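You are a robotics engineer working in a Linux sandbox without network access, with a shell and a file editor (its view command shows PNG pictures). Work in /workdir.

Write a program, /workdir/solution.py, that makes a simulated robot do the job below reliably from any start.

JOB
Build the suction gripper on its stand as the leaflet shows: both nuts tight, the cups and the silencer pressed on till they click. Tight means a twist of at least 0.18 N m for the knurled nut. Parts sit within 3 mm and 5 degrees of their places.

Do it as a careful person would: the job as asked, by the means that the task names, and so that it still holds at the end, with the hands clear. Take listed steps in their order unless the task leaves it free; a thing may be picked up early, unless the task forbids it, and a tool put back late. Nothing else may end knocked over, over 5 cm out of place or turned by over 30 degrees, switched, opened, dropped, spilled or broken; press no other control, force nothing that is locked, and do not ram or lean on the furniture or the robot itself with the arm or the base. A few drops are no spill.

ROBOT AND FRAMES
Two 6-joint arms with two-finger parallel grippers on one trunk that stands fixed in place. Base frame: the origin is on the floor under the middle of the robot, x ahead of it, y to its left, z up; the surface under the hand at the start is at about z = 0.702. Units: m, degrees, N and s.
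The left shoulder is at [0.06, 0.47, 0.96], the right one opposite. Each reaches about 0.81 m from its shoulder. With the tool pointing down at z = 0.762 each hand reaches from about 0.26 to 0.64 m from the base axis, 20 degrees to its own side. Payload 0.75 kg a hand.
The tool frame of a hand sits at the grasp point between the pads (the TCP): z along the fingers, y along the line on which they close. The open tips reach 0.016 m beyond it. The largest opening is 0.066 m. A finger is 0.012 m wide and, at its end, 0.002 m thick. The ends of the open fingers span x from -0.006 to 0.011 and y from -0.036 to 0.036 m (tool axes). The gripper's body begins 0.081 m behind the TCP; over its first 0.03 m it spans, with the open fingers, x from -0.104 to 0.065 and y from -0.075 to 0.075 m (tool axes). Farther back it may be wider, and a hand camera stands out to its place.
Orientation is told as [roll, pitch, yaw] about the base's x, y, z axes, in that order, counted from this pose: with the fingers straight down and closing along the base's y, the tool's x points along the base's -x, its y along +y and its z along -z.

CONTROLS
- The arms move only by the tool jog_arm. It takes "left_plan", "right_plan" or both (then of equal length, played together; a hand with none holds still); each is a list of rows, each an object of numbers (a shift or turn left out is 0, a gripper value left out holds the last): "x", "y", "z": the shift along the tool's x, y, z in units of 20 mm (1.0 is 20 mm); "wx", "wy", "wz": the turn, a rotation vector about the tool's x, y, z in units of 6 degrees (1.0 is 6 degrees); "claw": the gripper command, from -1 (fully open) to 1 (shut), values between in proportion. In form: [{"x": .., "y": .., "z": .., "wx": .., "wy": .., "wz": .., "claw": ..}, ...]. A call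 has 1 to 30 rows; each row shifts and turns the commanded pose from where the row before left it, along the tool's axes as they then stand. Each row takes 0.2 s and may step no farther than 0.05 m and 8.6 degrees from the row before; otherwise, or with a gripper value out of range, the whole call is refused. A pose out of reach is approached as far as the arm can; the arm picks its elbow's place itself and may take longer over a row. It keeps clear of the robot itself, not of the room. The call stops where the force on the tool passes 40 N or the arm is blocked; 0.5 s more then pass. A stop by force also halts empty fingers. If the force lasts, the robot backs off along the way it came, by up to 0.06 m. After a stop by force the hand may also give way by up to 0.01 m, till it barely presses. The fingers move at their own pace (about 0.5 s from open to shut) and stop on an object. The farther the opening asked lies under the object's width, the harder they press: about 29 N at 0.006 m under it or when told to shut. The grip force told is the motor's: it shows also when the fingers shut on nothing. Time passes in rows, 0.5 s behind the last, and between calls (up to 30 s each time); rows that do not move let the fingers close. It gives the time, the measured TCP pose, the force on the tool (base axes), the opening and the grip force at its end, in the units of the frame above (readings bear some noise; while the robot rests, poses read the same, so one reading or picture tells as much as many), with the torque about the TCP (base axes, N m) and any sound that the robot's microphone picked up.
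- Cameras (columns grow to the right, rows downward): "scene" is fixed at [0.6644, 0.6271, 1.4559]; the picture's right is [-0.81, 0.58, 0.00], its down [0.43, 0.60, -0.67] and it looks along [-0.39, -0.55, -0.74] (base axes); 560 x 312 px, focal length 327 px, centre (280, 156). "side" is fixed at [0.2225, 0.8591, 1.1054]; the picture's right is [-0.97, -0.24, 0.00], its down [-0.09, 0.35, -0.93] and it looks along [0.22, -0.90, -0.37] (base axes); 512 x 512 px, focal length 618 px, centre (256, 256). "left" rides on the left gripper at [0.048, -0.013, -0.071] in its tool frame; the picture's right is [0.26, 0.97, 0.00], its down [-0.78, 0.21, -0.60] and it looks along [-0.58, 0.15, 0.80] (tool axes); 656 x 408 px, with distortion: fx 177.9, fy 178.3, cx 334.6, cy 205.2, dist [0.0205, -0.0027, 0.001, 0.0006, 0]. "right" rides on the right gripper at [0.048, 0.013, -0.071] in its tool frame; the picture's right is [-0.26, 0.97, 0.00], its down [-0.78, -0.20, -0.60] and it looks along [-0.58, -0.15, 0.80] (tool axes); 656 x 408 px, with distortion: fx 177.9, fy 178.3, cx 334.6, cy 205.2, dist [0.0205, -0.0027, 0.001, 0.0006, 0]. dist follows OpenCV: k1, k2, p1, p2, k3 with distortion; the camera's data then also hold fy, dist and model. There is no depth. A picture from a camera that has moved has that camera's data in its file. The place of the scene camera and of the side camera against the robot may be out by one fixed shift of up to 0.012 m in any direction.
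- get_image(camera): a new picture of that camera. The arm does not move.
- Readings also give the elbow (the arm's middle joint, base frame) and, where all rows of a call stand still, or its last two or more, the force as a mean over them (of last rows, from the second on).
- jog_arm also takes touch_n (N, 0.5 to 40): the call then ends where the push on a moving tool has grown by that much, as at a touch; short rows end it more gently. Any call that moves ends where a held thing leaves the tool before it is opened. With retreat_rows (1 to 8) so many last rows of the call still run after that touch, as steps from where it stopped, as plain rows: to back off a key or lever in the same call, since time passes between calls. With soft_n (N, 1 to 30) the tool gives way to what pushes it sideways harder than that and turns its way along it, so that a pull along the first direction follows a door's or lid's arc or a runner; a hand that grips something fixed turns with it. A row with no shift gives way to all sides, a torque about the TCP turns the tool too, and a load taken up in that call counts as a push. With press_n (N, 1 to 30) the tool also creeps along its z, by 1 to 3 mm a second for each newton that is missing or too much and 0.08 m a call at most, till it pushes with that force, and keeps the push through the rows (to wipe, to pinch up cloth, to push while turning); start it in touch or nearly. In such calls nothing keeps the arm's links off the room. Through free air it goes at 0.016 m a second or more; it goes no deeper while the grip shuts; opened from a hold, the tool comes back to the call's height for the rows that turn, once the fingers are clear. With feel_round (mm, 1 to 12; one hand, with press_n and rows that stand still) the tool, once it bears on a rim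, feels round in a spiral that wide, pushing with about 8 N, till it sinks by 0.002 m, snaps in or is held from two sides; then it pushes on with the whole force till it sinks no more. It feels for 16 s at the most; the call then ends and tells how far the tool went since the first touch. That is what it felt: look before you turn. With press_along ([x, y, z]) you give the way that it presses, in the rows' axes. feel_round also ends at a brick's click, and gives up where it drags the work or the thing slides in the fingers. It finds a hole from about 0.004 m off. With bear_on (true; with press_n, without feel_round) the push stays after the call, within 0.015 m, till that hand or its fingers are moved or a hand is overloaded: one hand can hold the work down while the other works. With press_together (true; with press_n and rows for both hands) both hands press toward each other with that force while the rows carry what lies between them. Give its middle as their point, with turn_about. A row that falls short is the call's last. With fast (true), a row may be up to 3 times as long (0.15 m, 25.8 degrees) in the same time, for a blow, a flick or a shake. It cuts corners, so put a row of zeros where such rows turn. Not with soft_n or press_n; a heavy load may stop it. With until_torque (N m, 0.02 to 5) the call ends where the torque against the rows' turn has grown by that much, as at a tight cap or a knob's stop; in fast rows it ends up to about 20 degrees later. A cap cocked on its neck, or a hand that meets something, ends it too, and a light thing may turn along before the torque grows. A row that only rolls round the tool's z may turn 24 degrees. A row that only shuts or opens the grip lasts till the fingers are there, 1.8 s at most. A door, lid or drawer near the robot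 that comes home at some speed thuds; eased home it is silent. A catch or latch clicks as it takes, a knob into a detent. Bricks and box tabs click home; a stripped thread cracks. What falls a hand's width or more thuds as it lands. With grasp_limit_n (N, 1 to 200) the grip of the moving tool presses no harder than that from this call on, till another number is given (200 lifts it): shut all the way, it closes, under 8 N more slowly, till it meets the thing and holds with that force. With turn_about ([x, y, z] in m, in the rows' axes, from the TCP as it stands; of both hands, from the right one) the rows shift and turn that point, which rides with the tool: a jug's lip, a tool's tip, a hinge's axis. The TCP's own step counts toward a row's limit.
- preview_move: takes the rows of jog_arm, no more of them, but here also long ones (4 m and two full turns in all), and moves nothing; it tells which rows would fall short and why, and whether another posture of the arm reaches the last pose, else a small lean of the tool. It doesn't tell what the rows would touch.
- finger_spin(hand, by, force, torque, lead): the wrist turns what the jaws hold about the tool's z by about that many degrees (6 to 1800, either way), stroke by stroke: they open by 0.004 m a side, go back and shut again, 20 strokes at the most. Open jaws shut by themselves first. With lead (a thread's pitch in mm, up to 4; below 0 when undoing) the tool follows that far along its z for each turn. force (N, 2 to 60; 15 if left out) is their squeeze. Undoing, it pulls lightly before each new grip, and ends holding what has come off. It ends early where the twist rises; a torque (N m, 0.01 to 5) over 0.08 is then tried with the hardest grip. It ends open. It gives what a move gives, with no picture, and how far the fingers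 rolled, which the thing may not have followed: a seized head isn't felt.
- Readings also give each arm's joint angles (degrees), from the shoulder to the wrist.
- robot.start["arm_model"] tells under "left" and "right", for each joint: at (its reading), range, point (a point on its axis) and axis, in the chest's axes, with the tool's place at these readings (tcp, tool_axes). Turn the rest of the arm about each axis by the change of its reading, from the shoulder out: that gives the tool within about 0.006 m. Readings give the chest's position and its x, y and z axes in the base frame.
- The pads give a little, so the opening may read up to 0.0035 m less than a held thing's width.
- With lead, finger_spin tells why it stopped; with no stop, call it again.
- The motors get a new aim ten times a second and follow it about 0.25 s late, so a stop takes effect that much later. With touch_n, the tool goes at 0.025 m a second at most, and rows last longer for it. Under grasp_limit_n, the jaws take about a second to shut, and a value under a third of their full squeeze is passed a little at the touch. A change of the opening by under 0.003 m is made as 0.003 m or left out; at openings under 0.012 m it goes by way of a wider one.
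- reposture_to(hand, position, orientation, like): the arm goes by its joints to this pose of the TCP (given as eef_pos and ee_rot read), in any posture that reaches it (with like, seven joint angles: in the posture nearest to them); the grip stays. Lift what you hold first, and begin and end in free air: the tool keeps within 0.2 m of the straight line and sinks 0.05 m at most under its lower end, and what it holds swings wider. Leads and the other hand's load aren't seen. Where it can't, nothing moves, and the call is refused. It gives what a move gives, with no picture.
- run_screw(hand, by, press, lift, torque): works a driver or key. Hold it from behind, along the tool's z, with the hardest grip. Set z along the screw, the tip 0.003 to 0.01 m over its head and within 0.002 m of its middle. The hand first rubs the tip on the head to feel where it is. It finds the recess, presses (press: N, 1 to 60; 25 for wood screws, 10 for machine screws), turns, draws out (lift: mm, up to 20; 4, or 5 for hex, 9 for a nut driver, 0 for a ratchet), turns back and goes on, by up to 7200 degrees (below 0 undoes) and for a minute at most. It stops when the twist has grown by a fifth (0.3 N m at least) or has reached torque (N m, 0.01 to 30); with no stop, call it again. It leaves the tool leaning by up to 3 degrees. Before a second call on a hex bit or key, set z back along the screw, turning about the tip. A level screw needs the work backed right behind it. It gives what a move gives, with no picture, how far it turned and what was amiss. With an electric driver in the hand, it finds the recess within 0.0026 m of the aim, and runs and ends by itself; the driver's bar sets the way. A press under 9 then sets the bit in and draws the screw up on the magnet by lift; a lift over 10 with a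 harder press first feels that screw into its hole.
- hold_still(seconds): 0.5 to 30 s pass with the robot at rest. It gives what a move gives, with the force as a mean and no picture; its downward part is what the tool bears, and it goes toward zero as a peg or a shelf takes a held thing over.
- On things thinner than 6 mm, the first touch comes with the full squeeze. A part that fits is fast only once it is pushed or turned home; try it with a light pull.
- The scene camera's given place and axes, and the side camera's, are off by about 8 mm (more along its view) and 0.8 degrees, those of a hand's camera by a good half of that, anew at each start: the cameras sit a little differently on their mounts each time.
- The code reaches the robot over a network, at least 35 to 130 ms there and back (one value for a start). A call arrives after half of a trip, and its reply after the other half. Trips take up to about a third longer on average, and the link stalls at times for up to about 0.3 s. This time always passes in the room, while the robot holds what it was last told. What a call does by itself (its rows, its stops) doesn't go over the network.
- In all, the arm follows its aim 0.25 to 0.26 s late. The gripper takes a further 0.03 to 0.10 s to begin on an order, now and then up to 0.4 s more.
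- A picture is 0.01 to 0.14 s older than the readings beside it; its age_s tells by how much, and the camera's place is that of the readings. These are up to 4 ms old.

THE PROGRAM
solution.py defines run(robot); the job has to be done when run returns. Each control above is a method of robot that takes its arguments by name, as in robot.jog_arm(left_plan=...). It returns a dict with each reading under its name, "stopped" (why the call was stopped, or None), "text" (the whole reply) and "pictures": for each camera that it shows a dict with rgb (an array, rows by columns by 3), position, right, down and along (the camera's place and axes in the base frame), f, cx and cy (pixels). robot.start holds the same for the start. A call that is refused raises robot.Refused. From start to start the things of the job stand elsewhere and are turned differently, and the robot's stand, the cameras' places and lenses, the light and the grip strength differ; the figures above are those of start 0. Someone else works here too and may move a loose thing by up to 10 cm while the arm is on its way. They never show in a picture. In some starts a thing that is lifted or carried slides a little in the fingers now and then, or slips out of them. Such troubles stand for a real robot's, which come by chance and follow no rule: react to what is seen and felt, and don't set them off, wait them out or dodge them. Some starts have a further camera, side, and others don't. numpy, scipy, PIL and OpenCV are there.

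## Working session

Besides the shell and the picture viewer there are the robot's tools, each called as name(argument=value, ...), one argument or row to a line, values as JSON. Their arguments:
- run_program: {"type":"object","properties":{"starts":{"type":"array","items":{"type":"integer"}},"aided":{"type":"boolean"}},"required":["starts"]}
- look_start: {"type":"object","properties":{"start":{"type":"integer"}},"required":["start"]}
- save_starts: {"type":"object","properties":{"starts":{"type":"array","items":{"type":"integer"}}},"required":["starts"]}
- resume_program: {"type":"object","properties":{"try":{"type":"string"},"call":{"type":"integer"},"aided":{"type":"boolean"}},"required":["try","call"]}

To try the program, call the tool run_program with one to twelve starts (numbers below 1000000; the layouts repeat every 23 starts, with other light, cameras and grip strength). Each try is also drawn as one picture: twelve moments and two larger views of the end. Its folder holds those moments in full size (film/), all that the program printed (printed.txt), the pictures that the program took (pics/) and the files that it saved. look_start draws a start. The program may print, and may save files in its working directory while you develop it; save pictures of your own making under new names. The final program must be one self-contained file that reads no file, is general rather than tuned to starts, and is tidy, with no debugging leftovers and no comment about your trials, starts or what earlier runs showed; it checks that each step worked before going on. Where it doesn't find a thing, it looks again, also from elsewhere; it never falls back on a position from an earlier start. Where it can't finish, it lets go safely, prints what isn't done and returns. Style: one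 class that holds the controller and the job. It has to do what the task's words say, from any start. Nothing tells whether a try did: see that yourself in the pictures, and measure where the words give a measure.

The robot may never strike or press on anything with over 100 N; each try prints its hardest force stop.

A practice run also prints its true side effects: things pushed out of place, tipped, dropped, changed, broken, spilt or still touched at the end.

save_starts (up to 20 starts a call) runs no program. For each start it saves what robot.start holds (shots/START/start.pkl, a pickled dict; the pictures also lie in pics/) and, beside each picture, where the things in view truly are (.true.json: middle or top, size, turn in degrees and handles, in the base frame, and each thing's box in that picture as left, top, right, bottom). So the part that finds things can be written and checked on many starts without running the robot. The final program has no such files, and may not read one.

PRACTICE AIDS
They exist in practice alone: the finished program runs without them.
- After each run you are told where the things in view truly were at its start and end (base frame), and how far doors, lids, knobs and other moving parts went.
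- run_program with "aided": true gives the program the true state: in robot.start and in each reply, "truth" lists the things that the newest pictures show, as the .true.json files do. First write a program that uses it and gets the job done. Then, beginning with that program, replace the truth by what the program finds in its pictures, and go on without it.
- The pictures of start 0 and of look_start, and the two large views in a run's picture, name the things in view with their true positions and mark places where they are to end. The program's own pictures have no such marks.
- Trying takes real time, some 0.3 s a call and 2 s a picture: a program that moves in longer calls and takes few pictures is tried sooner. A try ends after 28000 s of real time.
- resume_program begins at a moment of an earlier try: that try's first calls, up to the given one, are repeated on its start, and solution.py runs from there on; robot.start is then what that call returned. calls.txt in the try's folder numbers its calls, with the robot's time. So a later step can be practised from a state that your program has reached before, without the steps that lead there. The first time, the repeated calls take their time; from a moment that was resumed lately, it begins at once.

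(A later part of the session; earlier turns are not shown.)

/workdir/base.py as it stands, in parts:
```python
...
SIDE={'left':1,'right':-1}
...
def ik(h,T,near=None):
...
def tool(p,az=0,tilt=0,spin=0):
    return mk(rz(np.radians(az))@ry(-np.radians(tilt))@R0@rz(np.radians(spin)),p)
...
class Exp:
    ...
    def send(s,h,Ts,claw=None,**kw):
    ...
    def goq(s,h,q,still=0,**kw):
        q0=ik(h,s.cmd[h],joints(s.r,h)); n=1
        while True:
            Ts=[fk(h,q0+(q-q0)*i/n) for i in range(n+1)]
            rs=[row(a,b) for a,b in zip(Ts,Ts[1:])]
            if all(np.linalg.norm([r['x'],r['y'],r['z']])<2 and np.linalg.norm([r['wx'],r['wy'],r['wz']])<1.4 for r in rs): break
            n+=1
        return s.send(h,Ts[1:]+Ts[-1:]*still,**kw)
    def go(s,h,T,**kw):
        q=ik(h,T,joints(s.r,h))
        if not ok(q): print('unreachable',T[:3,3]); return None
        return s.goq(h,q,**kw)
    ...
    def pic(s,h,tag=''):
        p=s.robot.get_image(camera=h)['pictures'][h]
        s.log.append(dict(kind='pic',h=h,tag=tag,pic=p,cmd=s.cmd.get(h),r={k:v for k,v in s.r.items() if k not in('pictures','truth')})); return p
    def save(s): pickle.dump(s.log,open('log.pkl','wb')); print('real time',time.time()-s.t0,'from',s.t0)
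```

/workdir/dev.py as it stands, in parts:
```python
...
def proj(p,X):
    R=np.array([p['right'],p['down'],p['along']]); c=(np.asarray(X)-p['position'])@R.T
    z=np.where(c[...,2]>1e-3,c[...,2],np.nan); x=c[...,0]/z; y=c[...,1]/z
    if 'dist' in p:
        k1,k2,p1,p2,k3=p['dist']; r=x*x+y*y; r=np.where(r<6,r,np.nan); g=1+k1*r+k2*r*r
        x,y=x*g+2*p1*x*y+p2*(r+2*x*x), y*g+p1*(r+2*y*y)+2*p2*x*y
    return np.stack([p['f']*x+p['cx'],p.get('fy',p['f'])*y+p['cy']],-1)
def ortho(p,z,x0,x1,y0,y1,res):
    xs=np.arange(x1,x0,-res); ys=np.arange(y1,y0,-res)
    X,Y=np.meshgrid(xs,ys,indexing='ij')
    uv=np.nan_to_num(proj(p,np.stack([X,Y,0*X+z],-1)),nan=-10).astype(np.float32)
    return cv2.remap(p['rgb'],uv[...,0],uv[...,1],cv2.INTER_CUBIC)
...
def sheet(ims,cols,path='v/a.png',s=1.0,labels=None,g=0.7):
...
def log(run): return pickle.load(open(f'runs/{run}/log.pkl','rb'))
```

View /workdir/v/a.png

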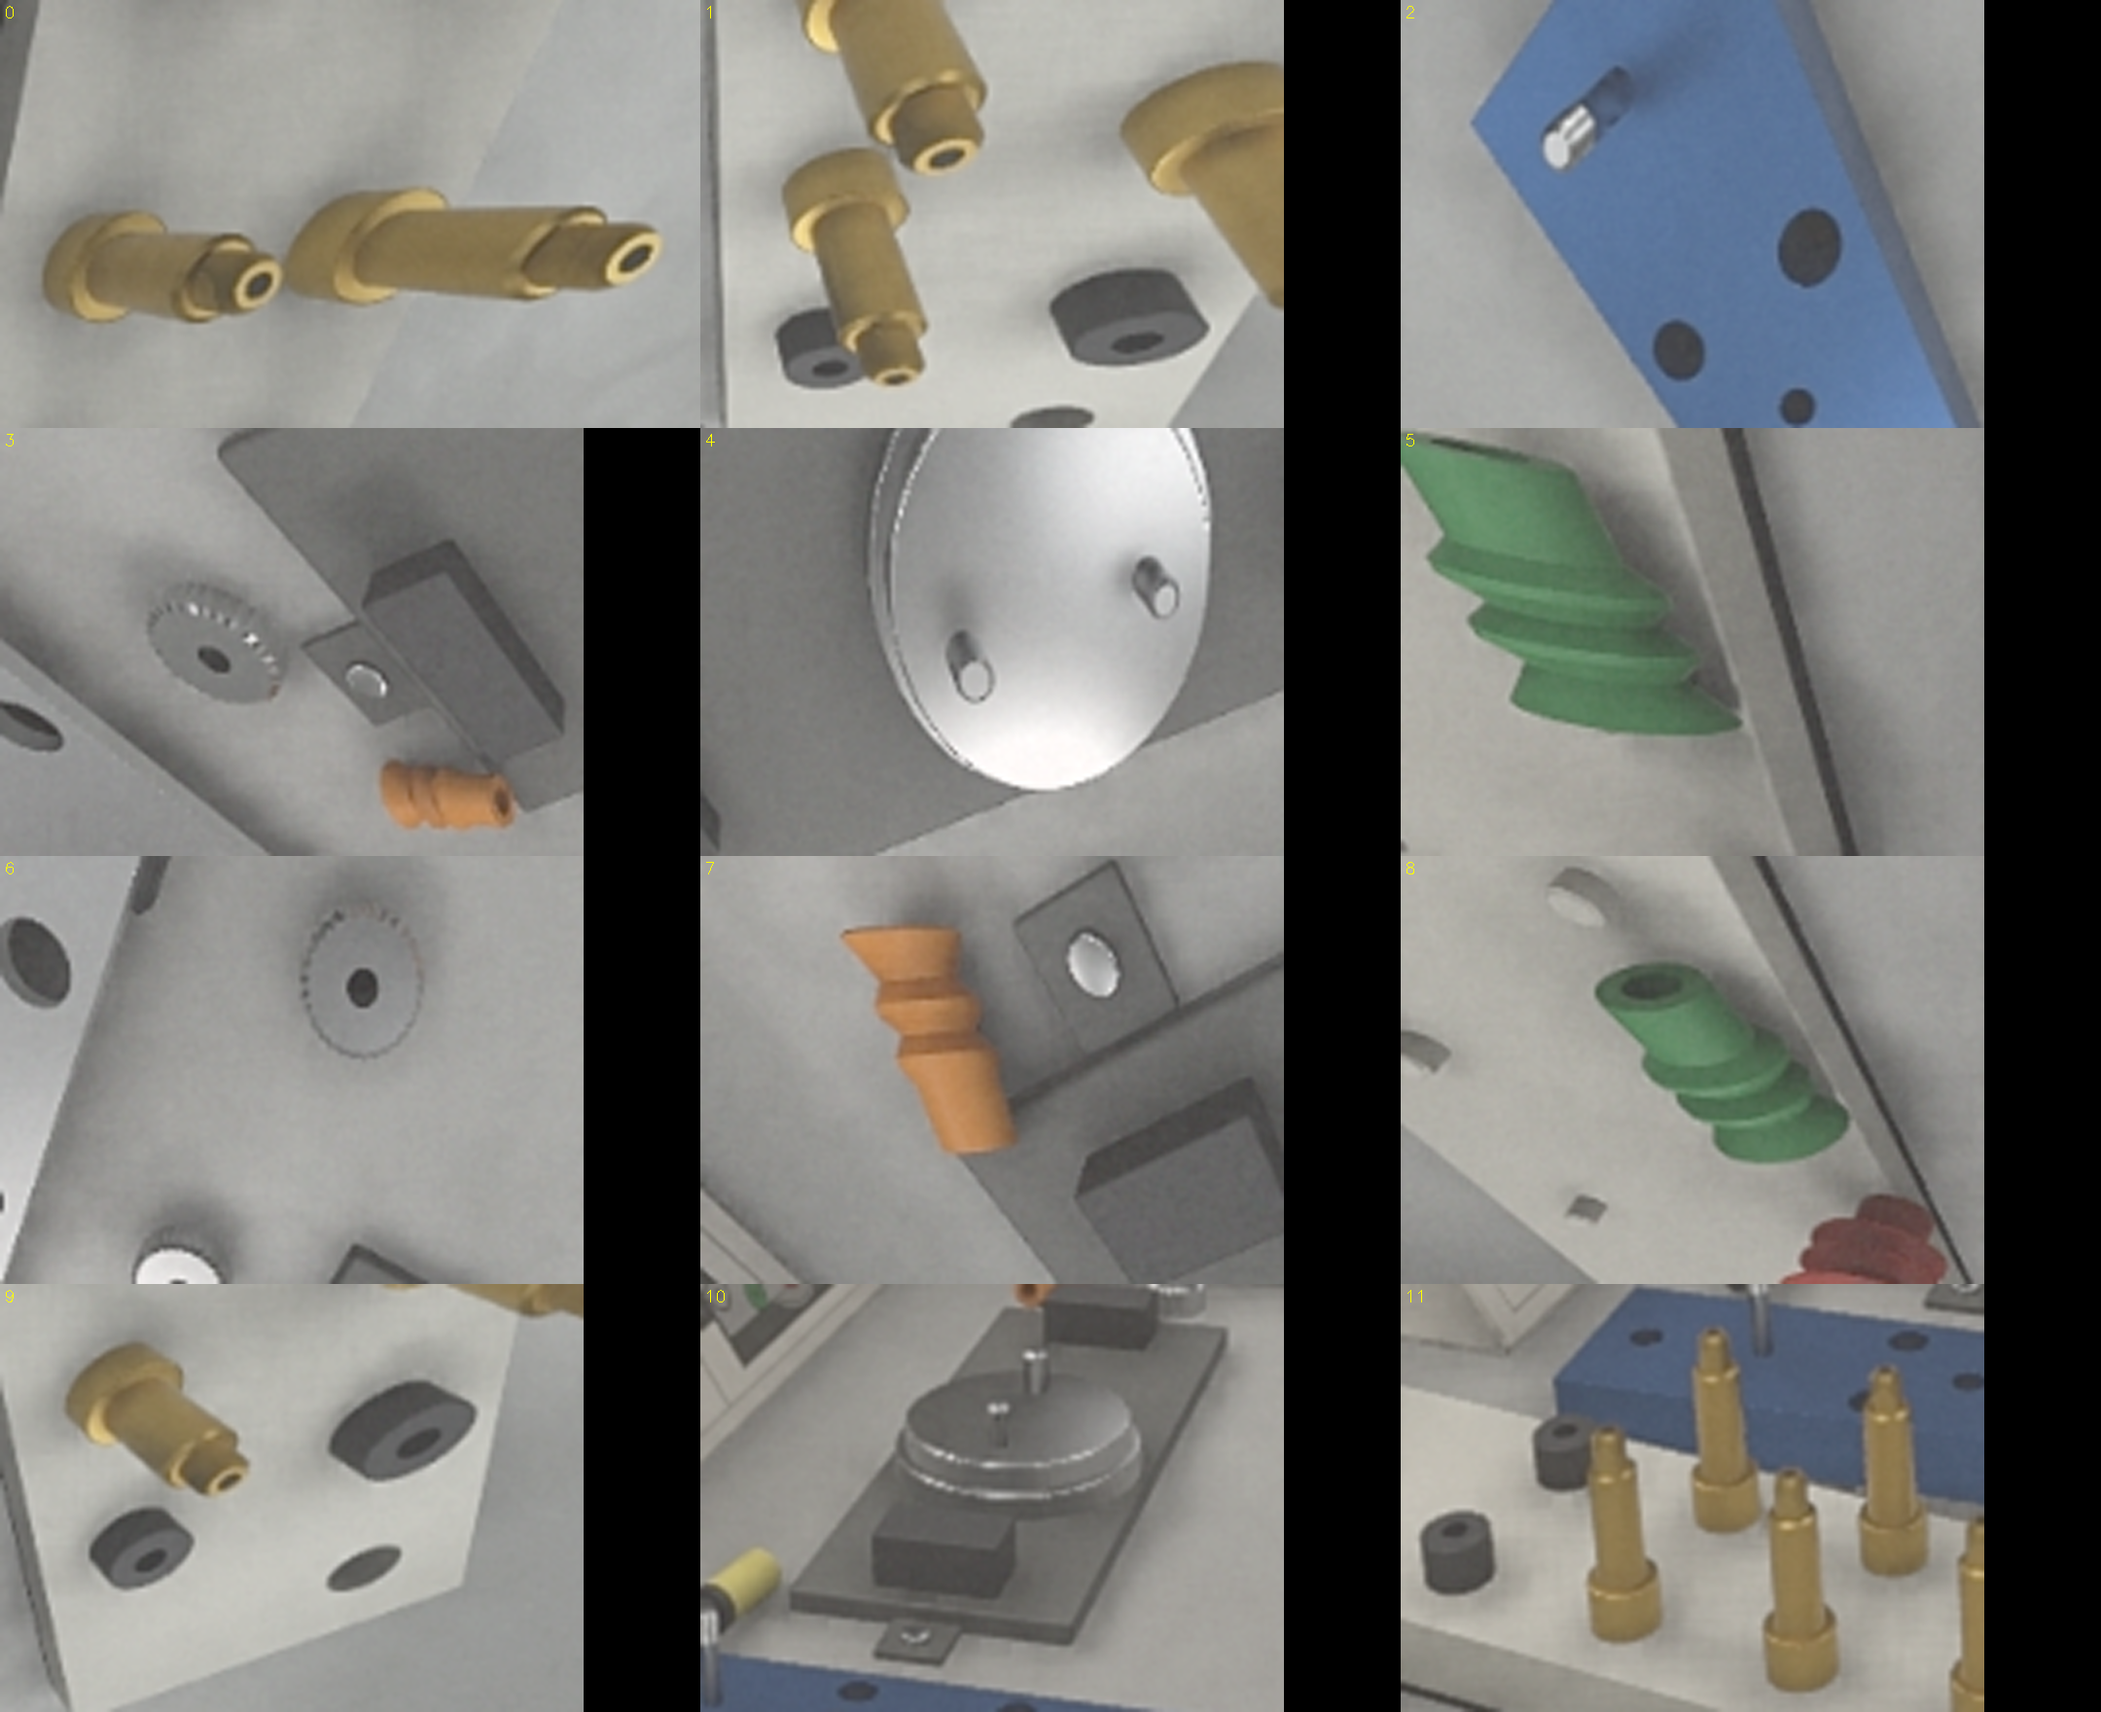

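```bash
cd /workdir; cat >> dev.py <<'E'
def K(p): return np.array([[p['f'],0,p['cx']],[0,p.get('fy',p['f']),p['cy']],[0,0,1.]])
def setpose(p,rv,tv):
    R=cv2.Rodrigues(rv)[0]; q=dict(p); q['position']=(-R.T@tv).ravel(); q['right'],q['down'],q['along']=R; return q
def grid(im,x0,x1,y0,y1,res,step=0.01):
    im=im.copy()
    for x in np.arange(np.ceil(x0/step),np.floor(x1/step)+1):
        for y in np.arange(np.ceil(y0/step),np.floor(y1/step)+1):
            c=(int(round((y1-y*step)/res)),int(round((x1-x*step)/res)))
            big=(x%5==0 and y%5==0)
            cv2.circle(im,c,2 if big else 1,(255,0,0) if big else (255,255,0),-1)
    return im
E
python3 - <<'E'
from dev import *
L=[l['pic'] for l in log('004_start0') if l['kind']=='pic']
out=[]
for i in (17,24,10):
    p=L[i]; im=p['rgb'].astype(float)
    m=((im[...,2]-im[...,0])>25).astype(np.uint8)
    cs,hh=cv2.findContours(m,cv2.RETR_CCOMP,cv2.CHAIN_APPROX_NONE)
    big=max(range(len(cs)),key=lambda k:cv2.contourArea(cs[k]))
    hs=[cs[k].reshape(-1,2).mean(0) for k in range(len(cs)) if hh[0][k][3]==big and cv2.contourArea(cs[k])>8]
    print(i,np.round(hs,1).tolist(), cv2.approxPolyDP(cs[big],3,True).reshape(-1,2).tolist())
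    out.append(p['rgb'][60:320,220:480])
sheet(out,3,s=2.4)
E
```

```text
17 [[366.5, 280.5], [358.4, 270.2], [327.7, 236.2], [353.8, 224.2], [331.4, 212.0], [307.7, 199.3], [335.3, 185.7], [310.8, 171.8], [284.2, 156.7], [314.1, 141.7], [272.3, 103.4]] [[295, 79], [245, 109], [262, 139], [268, 141], [268, 150], [347, 291], [355, 298], [391, 280]]
24 [[308.8, 237.7], [300.1, 226.0], [283.3, 200.2], [303.7, 194.7], [287.8, 182.8], [271.2, 169.9], [293.2, 163.8], [275.4, 150.0], [280.3, 127.8], [248.8, 94.9]] [[269, 79], [230, 92], [249, 137], [253, 139], [252, 132], [257, 130], [261, 139], [269, 143], [264, 172], [298, 249], [325, 242], [326, 237], [275, 85]]
10 [[385.0, 237.5], [371.9, 228.5], [338.8, 207.8], [358.2, 190.8], [335.2, 185.8], [311.5, 180.9], [331.4, 161.6], [306.7, 156.2], [280.9, 150.1], [300.7, 128.7]] [[267, 79], [250, 100], [258, 109], [252, 111], [246, 106], [236, 119], [256, 139], [267, 140], [268, 150], [376, 255], [398, 241], [395, 217]]
```

View /workdir/v/a.png

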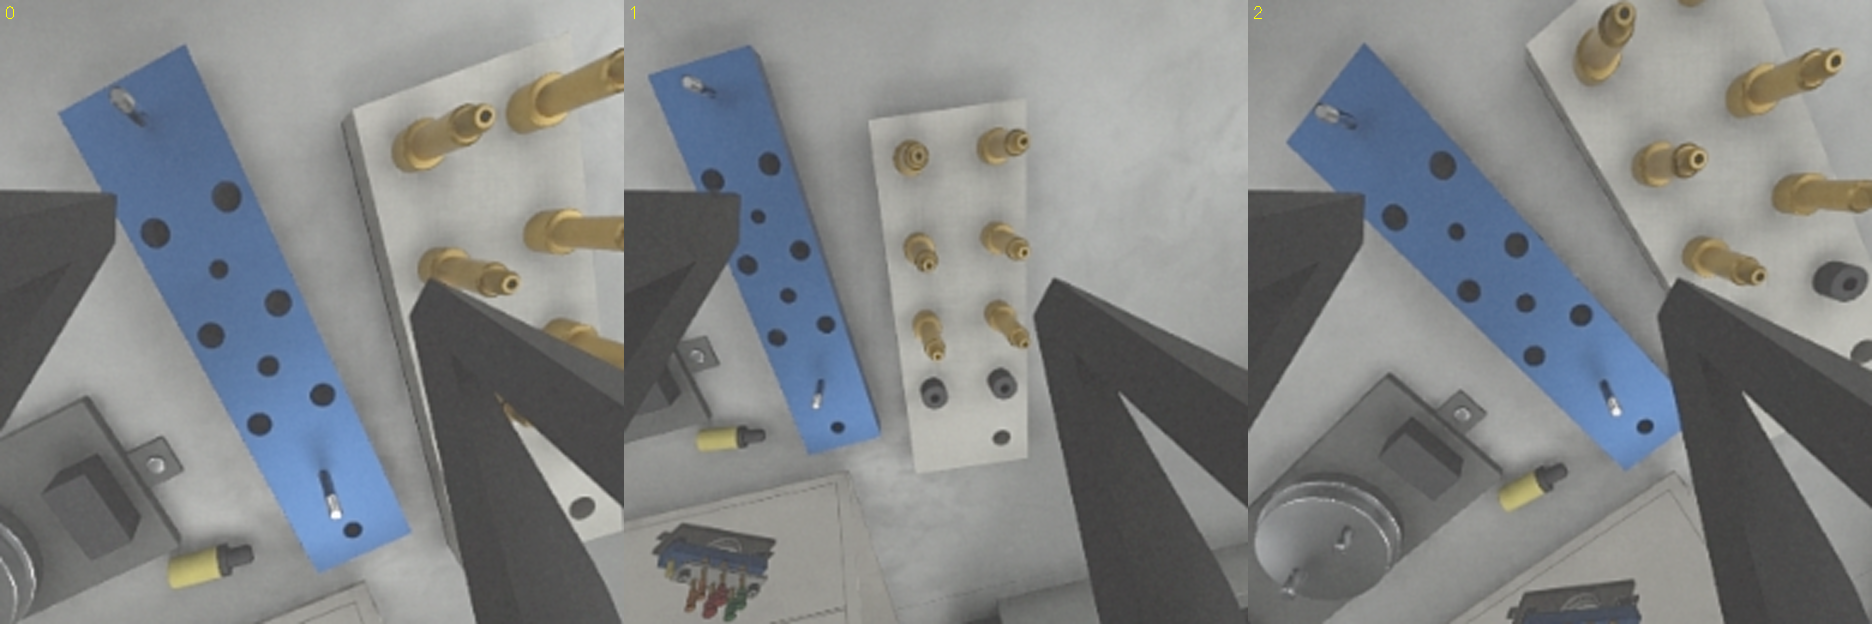

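```bash
cd /workdir; python3 - <<'E'
from dev import *
L=[l['pic'] for l in log('004_start0') if l['kind']=='pic']
p=L[17]
uv=np.array([[220+59/2.4,60+112/2.4],[220+186/2.4,60+44/2.4],[220+410/2.4,60+533/2.4],[220+318/2.4,60+572/2.4]])-0.3
X=np.array([[.297,.244,.726],[.297,.3,.726],[.547,.3,.726],[.547,.244,.726]])
ok,rv,tv=cv2.solvePnP(X,uv,K(p),p['dist'],flags=cv2.SOLVEPNP_IPPE)
q=setpose(p,rv,tv); print(q['position'],p['position'],q['along'],p['along'],(proj(q,X)-uv).round(1))
def back(q,uv,z):
    n=cv2.undistortPoints(np.array(uv,float).reshape(-1,1,2),K(q),q['dist']).reshape(-1,2)
    d=n[:,:1]*q['right']+n[:,1:]*q['down']+q['along']; return q['position']+d*((z-q['position'][2])/d[:,2:])
h=[[366.5, 280.5], [327.7, 236.2], [353.8, 224.2], [331.4, 212.0], [307.7, 199.3], [335.3, 185.7], [310.8, 171.8], [284.2, 156.7], [314.1, 141.7],[220+323/2.4,60+473/2.4],[220+141/2.4,60+122/2.4]]
print(((back(q,h,.726)-[.422,.272,0])*1000).round(1))
for z in (.754,.756): print(((back(q,[[220+336/2.4,60+514/2.4],[220+117/2.4,60+94/2.4]],z)-[.422,.272,0])*1000).round(1))
a=grid(ortho(q,.726,.28,.62,.22,.44,.0004),.28,.62,.22,.44,.0004)
b=grid(ortho(q,.712,.38,.6,-.1,.25,.0004),.38,.6,-.1,.25,.0004)
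sheet([a,b],2)
# keeper
p=L[29]; sheet([L[29]['rgb'][100:260,130:400],L[32]['rgb'][20:340,170:470]],2,'v/b.png',s=3)
E
```

```text
[0.52861918 0.13769862 0.4639967 ] [0.3611 0.2948 0.9185] [0.19711229 0.12715219 0.97210034] [ 0.2954 -0.0983 -0.9503] [[-137.5  166.9]
 [-183.2  237.6]
 [ -76.6    5.9]
 [ -39.3  -45. ]]
[[ 211.9   27.3  726. ]
 [ 148.3  -52.6  726. ]
 [ 190.1  -68.9  726. ]
 [ 154.7  -89.9  726. ]
 [ 119.7 -110.3  726. ]
 [ 161.2 -129.3  726. ]
 [ 125.4 -149.8  726. ]
 [  89.5 -170.3  726. ]
 [ 131.3 -191.6  726. ]
 [ 191.4  -15.   726. ]
 [  85.5 -229.5  726. ]]
[[ 210.6   30.9  754. ]
 [  70.2 -254.6  754. ]]
[[ 211.3   32.1  756. ]
 [  70.  -255.4  756. ]]
```

View /workdir/v/a.png

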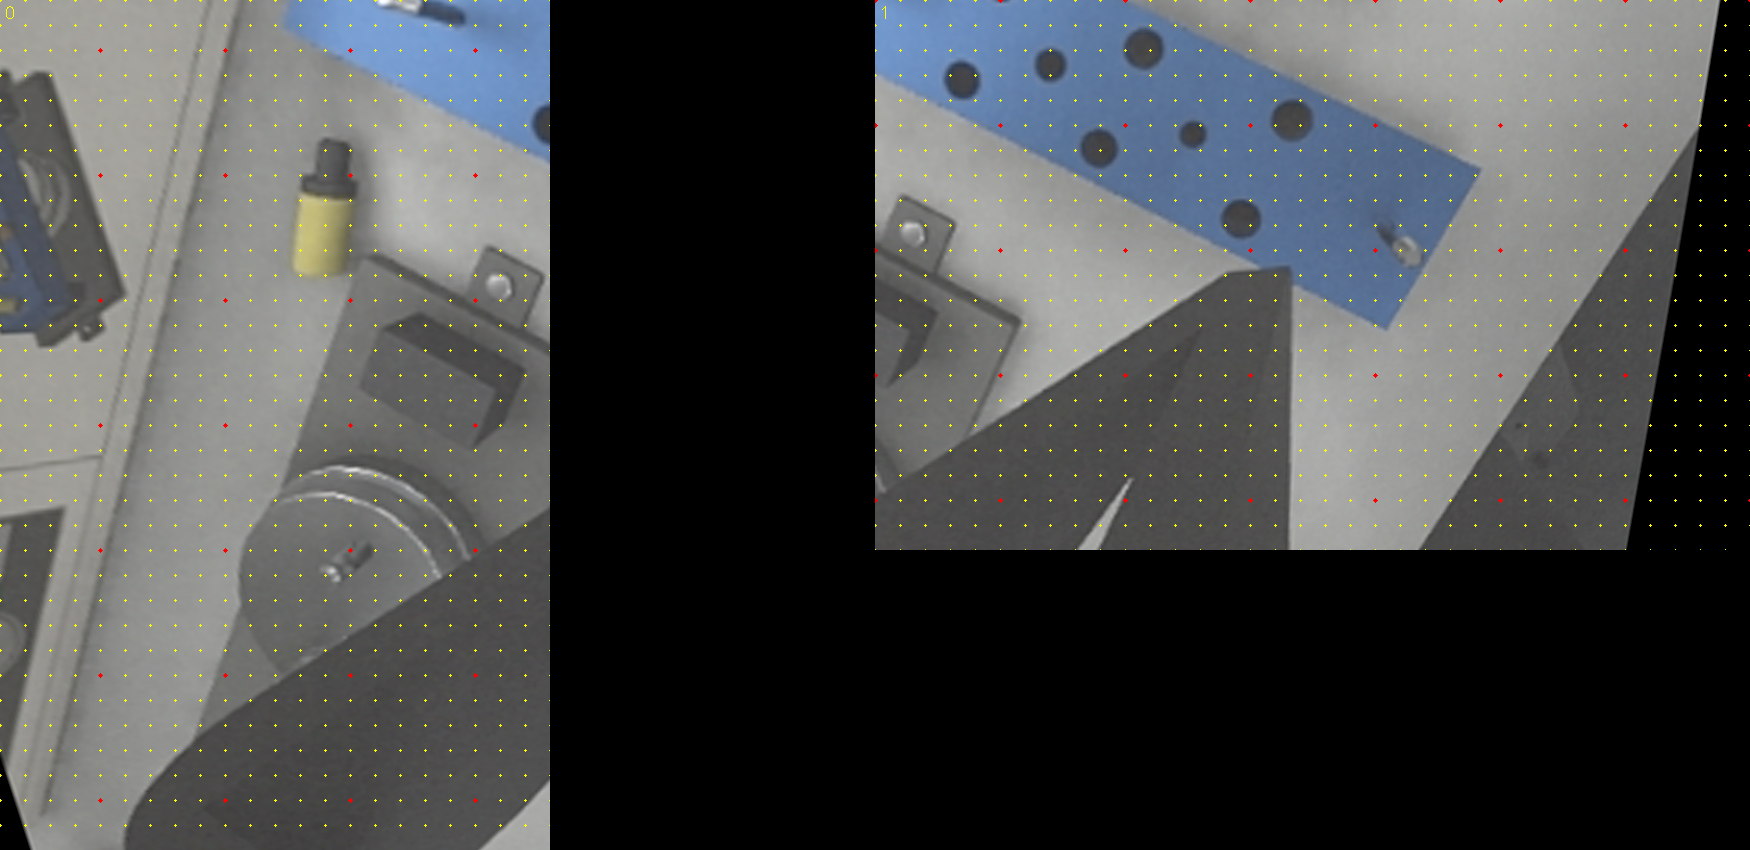

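View /workdir/v/b.png

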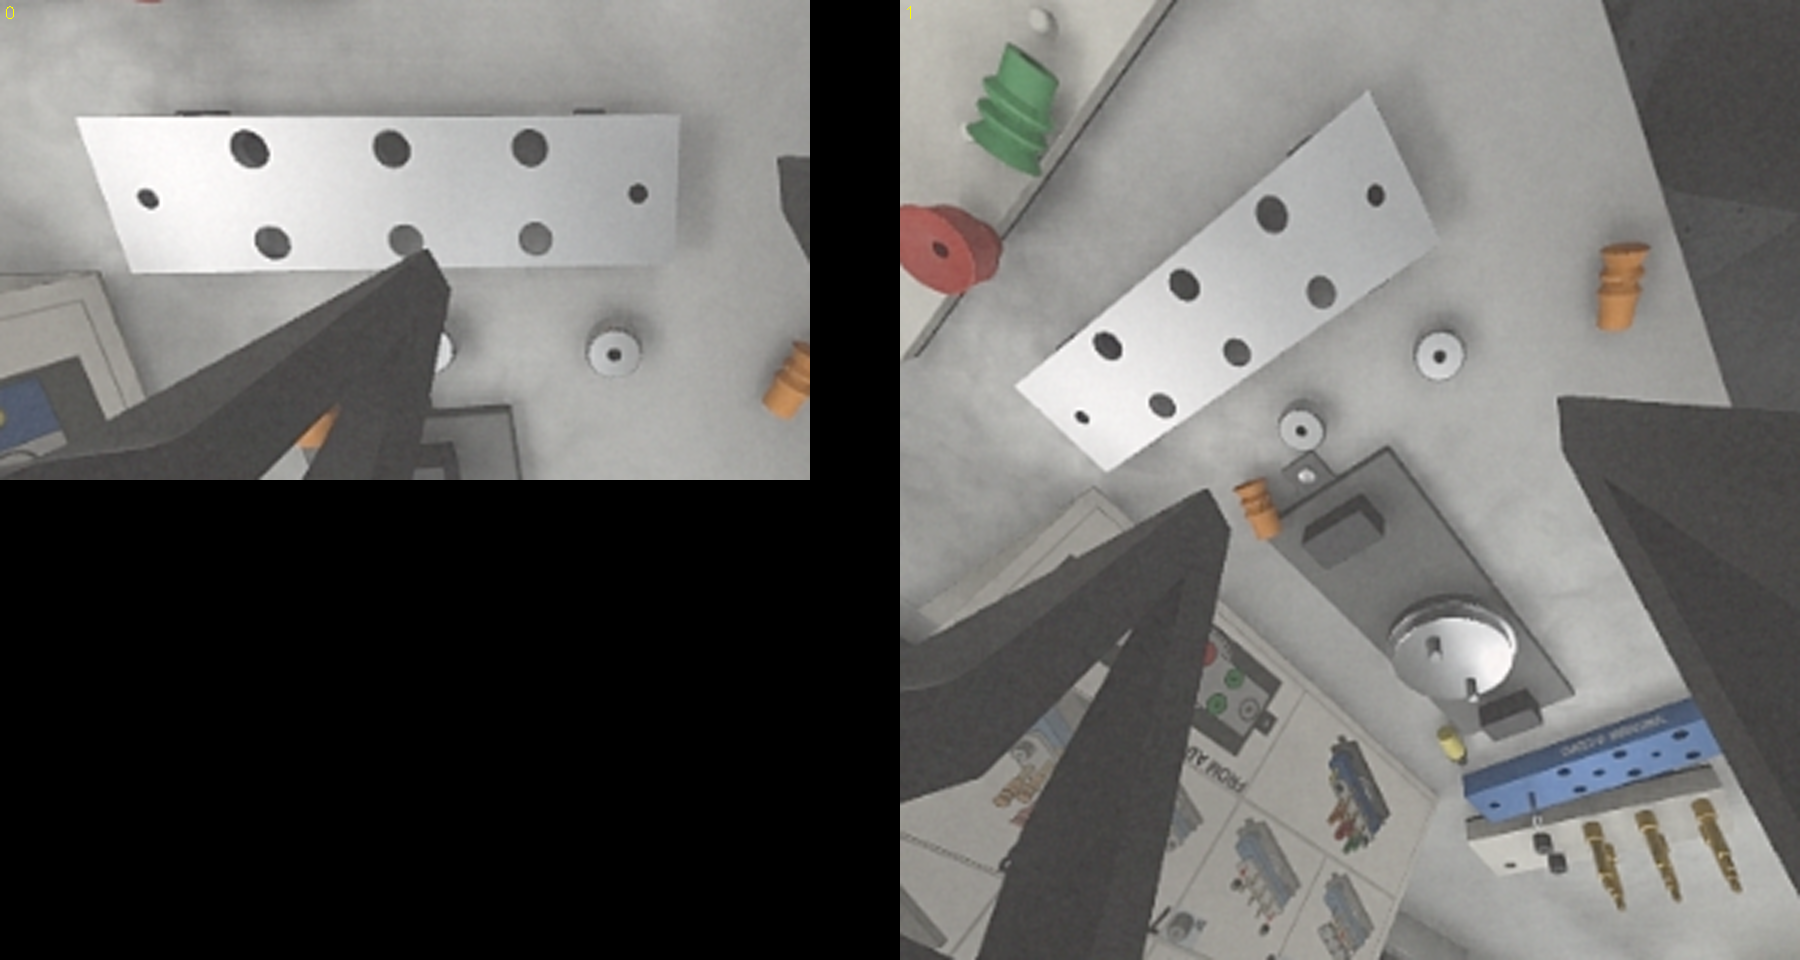

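```bash
cd /workdir; cat >> dev.py <<'E'
def pnp(p,X,uv):
    R=np.array([p['right'],p['down'],p['along']]); rv=cv2.Rodrigues(R)[0]; tv=(-R@p['position']).reshape(3,1)
    ok,rv,tv=cv2.solvePnP(np.array(X,float),np.array(uv,float),K(p),p.get('dist',np.zeros(5)),rv,tv,True); return setpose(p,rv,tv)
def back(q,uv,z):
    n=cv2.undistortPoints(np.array(uv,float).reshape(-1,1,2),K(q),q.get('dist',np.zeros(5))).reshape(-1,2)
    d=n[:,:1]*q['right']+n[:,1:]*q['down']+q['along']; return q['position']+d*((z-q['position'][2])/d[:,2:])
E
python3 - <<'E'
from dev import *
np.set_printoptions(suppress=True,linewidth=200)
L=[l['pic'] for l in log('004_start0') if l['kind']=='pic']
p=L[17]
uv=np.array([[220+59/2.4,60+112/2.4],[220+186/2.4,60+44/2.4],[220+410/2.4,60+533/2.4],[220+318/2.4,60+572/2.4]])-0.3
X=np.array([[.297,.244,.726],[.297,.3,.726],[.547,.3,.726],[.547,.244,.726]])
q=pnp(p,X,uv); print(q['position'],p['position'],q['along'],p['along'],(proj(q,X)-uv).round(1).tolist())
h=[[366.5, 280.5], [327.7, 236.2], [353.8, 224.2], [331.4, 212.0], [307.7, 199.3], [335.3, 185.7], [310.8, 171.8], [284.2, 156.7], [314.1, 141.7],[220+323/2.4,60+473/2.4],[220+141/2.4,60+122/2.4]]
print(((back(q,h,.726)-[.422,.272,0])*1000).round(1)[:,:2].tolist())
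for z in (.754,.756): print(((back(q,[[220+336/2.4,60+514/2.4],[220+117/2.4,60+94/2.4]],z)-[.422,.272,0])*1000).round(1).tolist())
a=grid(ortho(q,.726,.28,.62,.22,.44,.0004),.28,.62,.22,.44,.0004)
# keeper, picture 32
p=L[32]; o=np.array([170,20])-0.33
uv=(np.array([[1368,90],[1437,240],[1107,472],[1015,385]])-[900,0])/3+o
c,s=np.cos(np.radians(-3)),np.sin(np.radians(-3)); Rk=np.array([[c,-s,0],[s,c,0],[0,0,1]])
X=np.array([[-.105,-.028,0],[-.105,.028,0],[.105,.028,0],[.105,-.028,0]])@Rk.T+[.431,-.184,.724]
q=pnp(p,X,uv); print(q['position'],p['position'],q['along'],p['along'],(proj(q,X)-uv).round(1).tolist())
h=(np.array([[1375,195],[1271,214],[1321,292],[1184,285],[1237,352],[1108,346],[1162,405],[1082,417]])-[900,0])/3+o
print((((back(q,h,.724)-[.431,-.184,.724])@Rk)*1000).round(1)[:,:2].tolist())
b=grid(ortho(q,.712,.33,.55,-.13,.22,.0004),.33,.55,-.13,.22,.0004)
sheet([a,b],2)
E
```

```text
[0.36603376 0.29362256 0.9173613 ] [0.3611 0.2948 0.9185] [ 0.27682834 -0.07492291 -0.95799407] [ 0.2954 -0.0983 -0.9503] [[-0.0, 0.2], [0.1, -0.1], [0.3, -0.3], [-0.5, 0.2]]
[[108.7, 0.2], [30.0, -17.0], [30.1, 16.8], [5.0, -0.0], [-20.0, -17.1], [-20.3, 16.8], [-45.0, -0.1], [-70.2, -17.4], [-70.0, 16.7], [70.3, 0.2], [-108.8, -0.9]]
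[[73.8, 0.1, 754.0], [-111.5, -0.5, 754.0]]
[[72.2, 0.4, 756.0], [-110.8, -0.2, 756.0]]
[ 0.32771012 -0.1853297   0.99076925] [ 0.3286 -0.1926  0.9833] [ 0.33824859  0.49168315 -0.80239365] [ 0.3271  0.4723 -0.8185] [[-0.4, 0.3], [0.6, -0.2], [-0.2, -0.2], [0.0, 0.1]]
[[-90.2, 0.4], [-49.5, -17.1], [-49.7, 17.7], [1.0, -16.9], [0.5, 17.5], [50.9, -16.8], [50.8, 17.2], [90.6, 0.2]]
```

View /workdir/v/a.png

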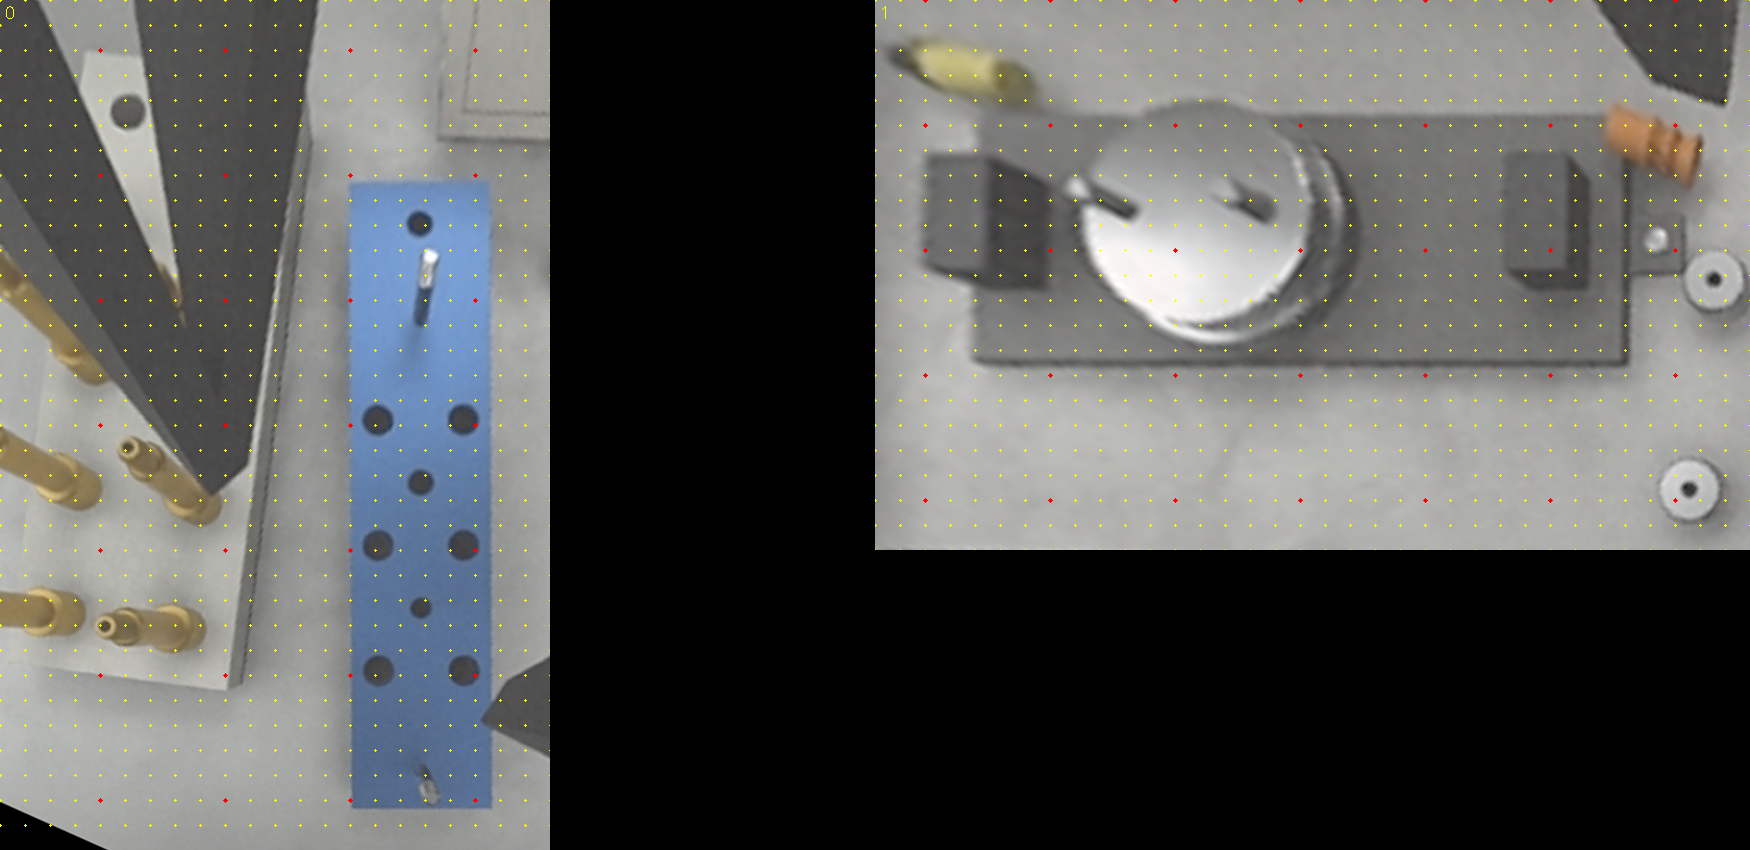

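```bash
cd /workdir; cat > e2.py <<'E'
def run(robot):
    e=Exp(robot)
    e.go('left',tool([0.33,0.2,0.95],-80,60))
    e.go('right',tool([0.33,-0.1,0.95],0,0))
    e.go('left',tool([0.33,0.03,0.93],-90,80),still=1)
    for spin,claw in((0,-1),(90,-1),(90,1),(0,1)):
        e.go('right',tool([0.33,-0.06,0.88],0,0,-spin),claw=claw,still=3); e.pic('left','finger'); e.pic('side','finger')
    e.go('left',tool([0.33,0.3,0.95],-60,30))
    e.go('right',tool([0.36,-0.3,0.85],0,-20),claw=-1)
    e.go('left',tool([0.36,0.55,0.85],0,-20),claw=-1)
    for h in SIDE:
        for c in (-1,-0.5,0,0.5,1,-1):
            e.send(h,[e.cmd[h]]*3,claw=c); e.pic(h,'claw')
    rng=np.random.default_rng(1)
    e.go('right',tool([0.4,-0.1,0.9],30,25))
    q=ik('right',e.cmd['right'])
    for k in range(6):
        for d in [2,-.3,-.3,-.3,-.3,-.3,-.3,-.3,.3,.3,.3,.3,.3,.3]:
            q=q.copy(); q[k]+=np.radians(d); e.goq('right',q); e.log[-1]['tag']='fric'; e.log[-1]['k']=k
    r=robot.reposture_to(hand='right',position=[0.4,-0.2,0.9],orientation=[0,-20,20]); print(r['text'][:60],r['right_eef_pos'],r['right_ee_rot'],e.r['time_s'])
    r=robot.reposture_to(hand='right',position=[0.4,-0.2,0.9],orientation=[0,-20,20]); print(r['text'][:60],r['right_eef_pos'],r['right_ee_rot'])
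    r=robot.reposture_to(hand='right',position=[0.4,-0.2,0.89],orientation=[0,-20,20]); print(r['text'][:60],r['right_eef_pos'],r['right_ee_rot'])
    for i in range(3):
        r=robot.hold_still(seconds=3); print(r['time_s'],r['right_eef_pos'],r['right_ee_rot'],r['right_wrist_force'])
    print(r['text'])
    e.save()
E
cat base.py e2.py > solution.py
```

```text
(no output)
```

run_program(
  starts=[0,8],
)

```text
start 0: the program ran to its end; ended at 133 s after 133 calls; force stops 0; side effects: none; picture: runs/005_start0/film.png
truly, at the start (base frame, m): gripper manifold middle [0.422, 0.272, 0.729], turned 0.0 degrees; keeper plate middle [0.431, -0.184, 0.72], turned -3.0 degrees; suction stem middle [0.375, 0.414, 0.745], turned -98.0 degrees; suction stem middle [0.369, 0.366, 0.745], turned -98.0 degrees; suction stem middle [0.425, 0.407, 0.745], turned -98.0 degrees; suction stem middle [0.419, 0.359, 0.745], turned -98.0 degrees; suction stem middle [0.474, 0.4, 0.745], turned -98.0 degrees; suction stem middle [0.468, 0.353, 0.745], turned -98.0 degrees; spacer middle [0.524, 0.394, 0.733], turned -98.0 degrees; spacer middle [0.518, 0.346, 0.733], turned -98.0 degrees; green suction cup middle [0.303, -0.35, 0.713], turned -127.0 degrees; green suction cup middle [0.433, -0.274, 0.729], turned -164.0 degrees; red suction cup middle [0.491, -0.262, 0.734], turned -105.0 degrees; red suction cup middle [0.344, -0.287, 0.734], turned -50.0 degrees; orange suction cup middle [0.27, -0.086, 0.712], turned 142.0 degrees; orange suction cup middle [0.489, -0.094, 0.716], turned -98.0 degrees
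truly, at the end (base frame, m): gripper manifold middle [0.422, 0.272, 0.729], turned 0.0 degrees; keeper plate middle [0.431, -0.184, 0.72], turned -3.0 degrees; suction stem middle [0.375, 0.414, 0.745], turned -98.0 degrees; suction stem middle [0.369, 0.366, 0.745], turned -98.0 degrees; suction stem middle [0.425, 0.407, 0.745], turned -98.0 degrees; suction stem middle [0.419, 0.359, 0.745], turned -98.0 degrees; suction stem middle [0.474, 0.4, 0.745], turned -98.0 degrees; suction stem middle [0.468, 0.353, 0.745], turned -98.0 degrees; spacer middle [0.524, 0.394, 0.733], turned -98.0 degrees; spacer middle [0.518, 0.346, 0.733], turned -98.0 degrees; green suction cup middle [0.303, -0.35, 0.713], turned -127.0 degrees; green suction cup middle [0.433, -0.274, 0.729], turned -164.0 degrees; red suction cup middle [0.491, -0.262, 0.734], turned -105.0 degrees; red suction cup middle [0.344, -0.287, 0.734], turned -50.0 degrees; orange suction cup middle [0.27, -0.086, 0.712], turned 142.0 degrees; orange suction cup middle [0.489, -0.094, 0.716], turned -98.0 degrees
time_s: 120.8
left_eef_pos: [0.3598, 0.5473, 0.8488]
left_ee [0.399, -0.2012, 0.8885] [-0.4, -18.5, 20.1] 119.7
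time_s: 121.6
left_eef_pos: [0.3598, 0.5473, 0.8488]
left_ee [0.3986, -0.2019, 0.8888] [-0.5, -18.6, 20.1]
time_s: 122.4
left_eef_pos: [0.3598, 0.5473, 0.8488]
left_ee [0.3991, -0.2018, 0.8866] [-0.2, -19.3, 20.1]
126.0 [0.3987, -0.2019, 0.886] [-0.2, -19.3, 20.1] [1.8, -0.3, 1.6]
129.6 [0.3988, -0.2023, 0.8854] [-0.3, -19.2, 20.1] [1.0, 0.6, 1.4]
133.2 [0.3984, -0.2026, 0.8848] [-0.3, -19.1, 20.1] [-0.6, -0.6, 0.5]
time_s: 133.2
left_eef_pos: [0.3597, 0.5473, 0.8488]
left_ee_rot: [-0.7, 20.0, -0.3]
left_wrist_force: [-0.8, -0.2, -0.7]
left_mean force: [-0.08, 0.02, 0.07]
left_moment: [0.02, -0.01, -0.08]
left_grip_width: 0.0659
left_grip_force: 0.1
left_joint angles: [-12.2, 17.3, 0.0, 112.5, -3.8, 69.9, -10.5]
left_elbow: [0.203, 0.5009, 1.229]
right_eef_pos: [0.3984, -0.2026, 0.8848]
right_ee_rot: [-0.3, -19.1, 20.1]
right_wrist_force: [-0.6, -0.6, 0.5]
right_mean force: [0.33, -0.08, 1.25]
right_moment: [-0.01, 0.06, 0.02]
right_grip_width: 0.0659
right_grip_force: 0.0
right_joint angles: [41.7, 12.1, 0.0, 111.8, -11.5, 38.9, 29.4]
right_elbow: [0.1502, -0.39, 1.241]
chest position: [-0.0, 0.0002, 0.96]
chest axes: [[1.0, 0.0, 0.0], [0.0, 1.0, 0.0], [0.0, 0.0, 1.0]]
real time 142.01635766029358 from 1798183388.954166

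start 8: the program ran to its end; ended at 133 s after 133 calls; force stops 0; side effects: none; picture: runs/005_start8/film.png
truly, at the start (base frame, m): gripper manifold middle [0.405, 0.146, 0.729], turned 57.0 degrees; keeper plate middle [0.49, -0.225, 0.72], turned -6.0 degrees; suction stem middle [0.423, 0.372, 0.745], turned -77.0 degrees; suction stem middle [0.434, 0.325, 0.745], turned -77.0 degrees; suction stem middle [0.472, 0.383, 0.745], turned -77.0 degrees; suction stem middle [0.483, 0.337, 0.745], turned -77.0 degrees; suction stem middle [0.521, 0.395, 0.745], turned -77.0 degrees; suction stem middle [0.532, 0.348, 0.745], turned -77.0 degrees; spacer middle [0.57, 0.406, 0.733], turned -77.0 degrees; spacer middle [0.58, 0.359, 0.733], turned -77.0 degrees; green suction cup middle [0.334, -0.177, 0.713], turned -91.0 degrees; green suction cup middle [0.539, -0.159, 0.713], turned -76.0 degrees; red suction cup middle [0.316, -0.331, 0.718], turned 171.0 degrees; red suction cup middle [0.431, -0.132, 0.718], turned -175.0 degrees; orange suction cup middle [0.393, -0.164, 0.712], turned -150.0 degrees; orange suction cup middle [0.329, -0.362, 0.712], turned 114.0 degrees
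truly, at the end (base frame, m): gripper manifold middle [0.405, 0.146, 0.729], turned 57.0 degrees; keeper plate middle [0.49, -0.225, 0.72], turned -6.0 degrees; suction stem middle [0.423, 0.372, 0.745], turned -77.0 degrees; suction stem middle [0.434, 0.325, 0.745], turned -77.0 degrees; suction stem middle [0.472, 0.383, 0.745], turned -77.0 degrees; suction stem middle [0.483, 0.337, 0.745], turned -77.0 degrees; suction stem middle [0.521, 0.395, 0.745], turned -77.0 degrees; suction stem middle [0.532, 0.348, 0.745], turned -77.0 degrees; spacer middle [0.57, 0.406, 0.733], turned -77.0 degrees; spacer middle [0.58, 0.359, 0.733], turned -77.0 degrees; green suction cup middle [0.334, -0.177, 0.713], turned -91.0 degrees; green suction cup middle [0.539, -0.159, 0.713], turned -76.0 degrees; red suction cup middle [0.316, -0.331, 0.718], turned 171.0 degrees; red suction cup middle [0.431, -0.132, 0.718], turned -175.0 degrees; orange suction cup middle [0.393, -0.164, 0.712], turned -150.0 degrees; orange suction cup middle [0.329, -0.362, 0.712], turned 114.0 degrees
time_s: 120.1
left_eef_pos: [0.5153, 0.4065, 0.9937]
left_ee [0.3991, -0.2012, 0.8886] [-0.5, -18.5, 20.2] 119.0
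time_s: 120.9
left_eef_pos: [0.5153, 0.4065, 0.9937]
left_ee [0.3988, -0.2017, 0.8887] [-0.7, -18.5, 20.2]
time_s: 121.8
left_eef_pos: [0.5153, 0.4065, 0.9937]
left_ee [0.3998, -0.2012, 0.8869] [-0.3, -19.4, 20.1]
125.4 [0.3992, -0.2016, 0.886] [-0.3, -19.3, 20.1] [0.3, -0.2, 1.8]
129.1 [0.3987, -0.2017, 0.8853] [-0.4, -19.2, 20.2] [0.5, 0.5, 1.3]
132.7 [0.3984, -0.2019, 0.8848] [-0.4, -19.1, 20.2] [-0.4, -0.2, 1.9]
time_s: 132.7
left_eef_pos: [0.5153, 0.4065, 0.9936]
left_ee_rot: [31.5, -50.8, -46.3]
left_wrist_force: [0.6, 0.3, -0.5]
left_mean force: [-0.09, 0.09, 0.07]
left_moment: [0.01, 0.02, -0.05]
left_grip_width: 0.0659
left_grip_force: 0.0
left_joint angles: [8.0, -3.9, 0.0, 126.6, -95.6, 0.1, 72.5]
left_elbow: [0.099, 0.465, 1.2629]
right_eef_pos: [0.3984, -0.2019, 0.8848]
right_ee_rot: [-0.4, -19.1, 20.2]
right_wrist_force: [-0.4, -0.2, 1.9]
right_mean force: [0.29, -0.04, 1.19]
right_moment: [-0.06, 0.05, 0.04]
right_grip_width: 0.0659
right_grip_force: 0.0
right_joint angles: [41.7, 12.2, 0.0, 111.7, -11.6, 39.0, 29.5]
right_elbow: [0.1512, -0.3891, 1.2409]
chest position: [0.0001, -0.0001, 0.9599]
chest axes: [[1.0, 0.0, 0.0], [0.0, 1.0, 0.0], [0.0, 0.0, 1.0]]
real time 142.32415556907654 from 1798183384.692531
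```

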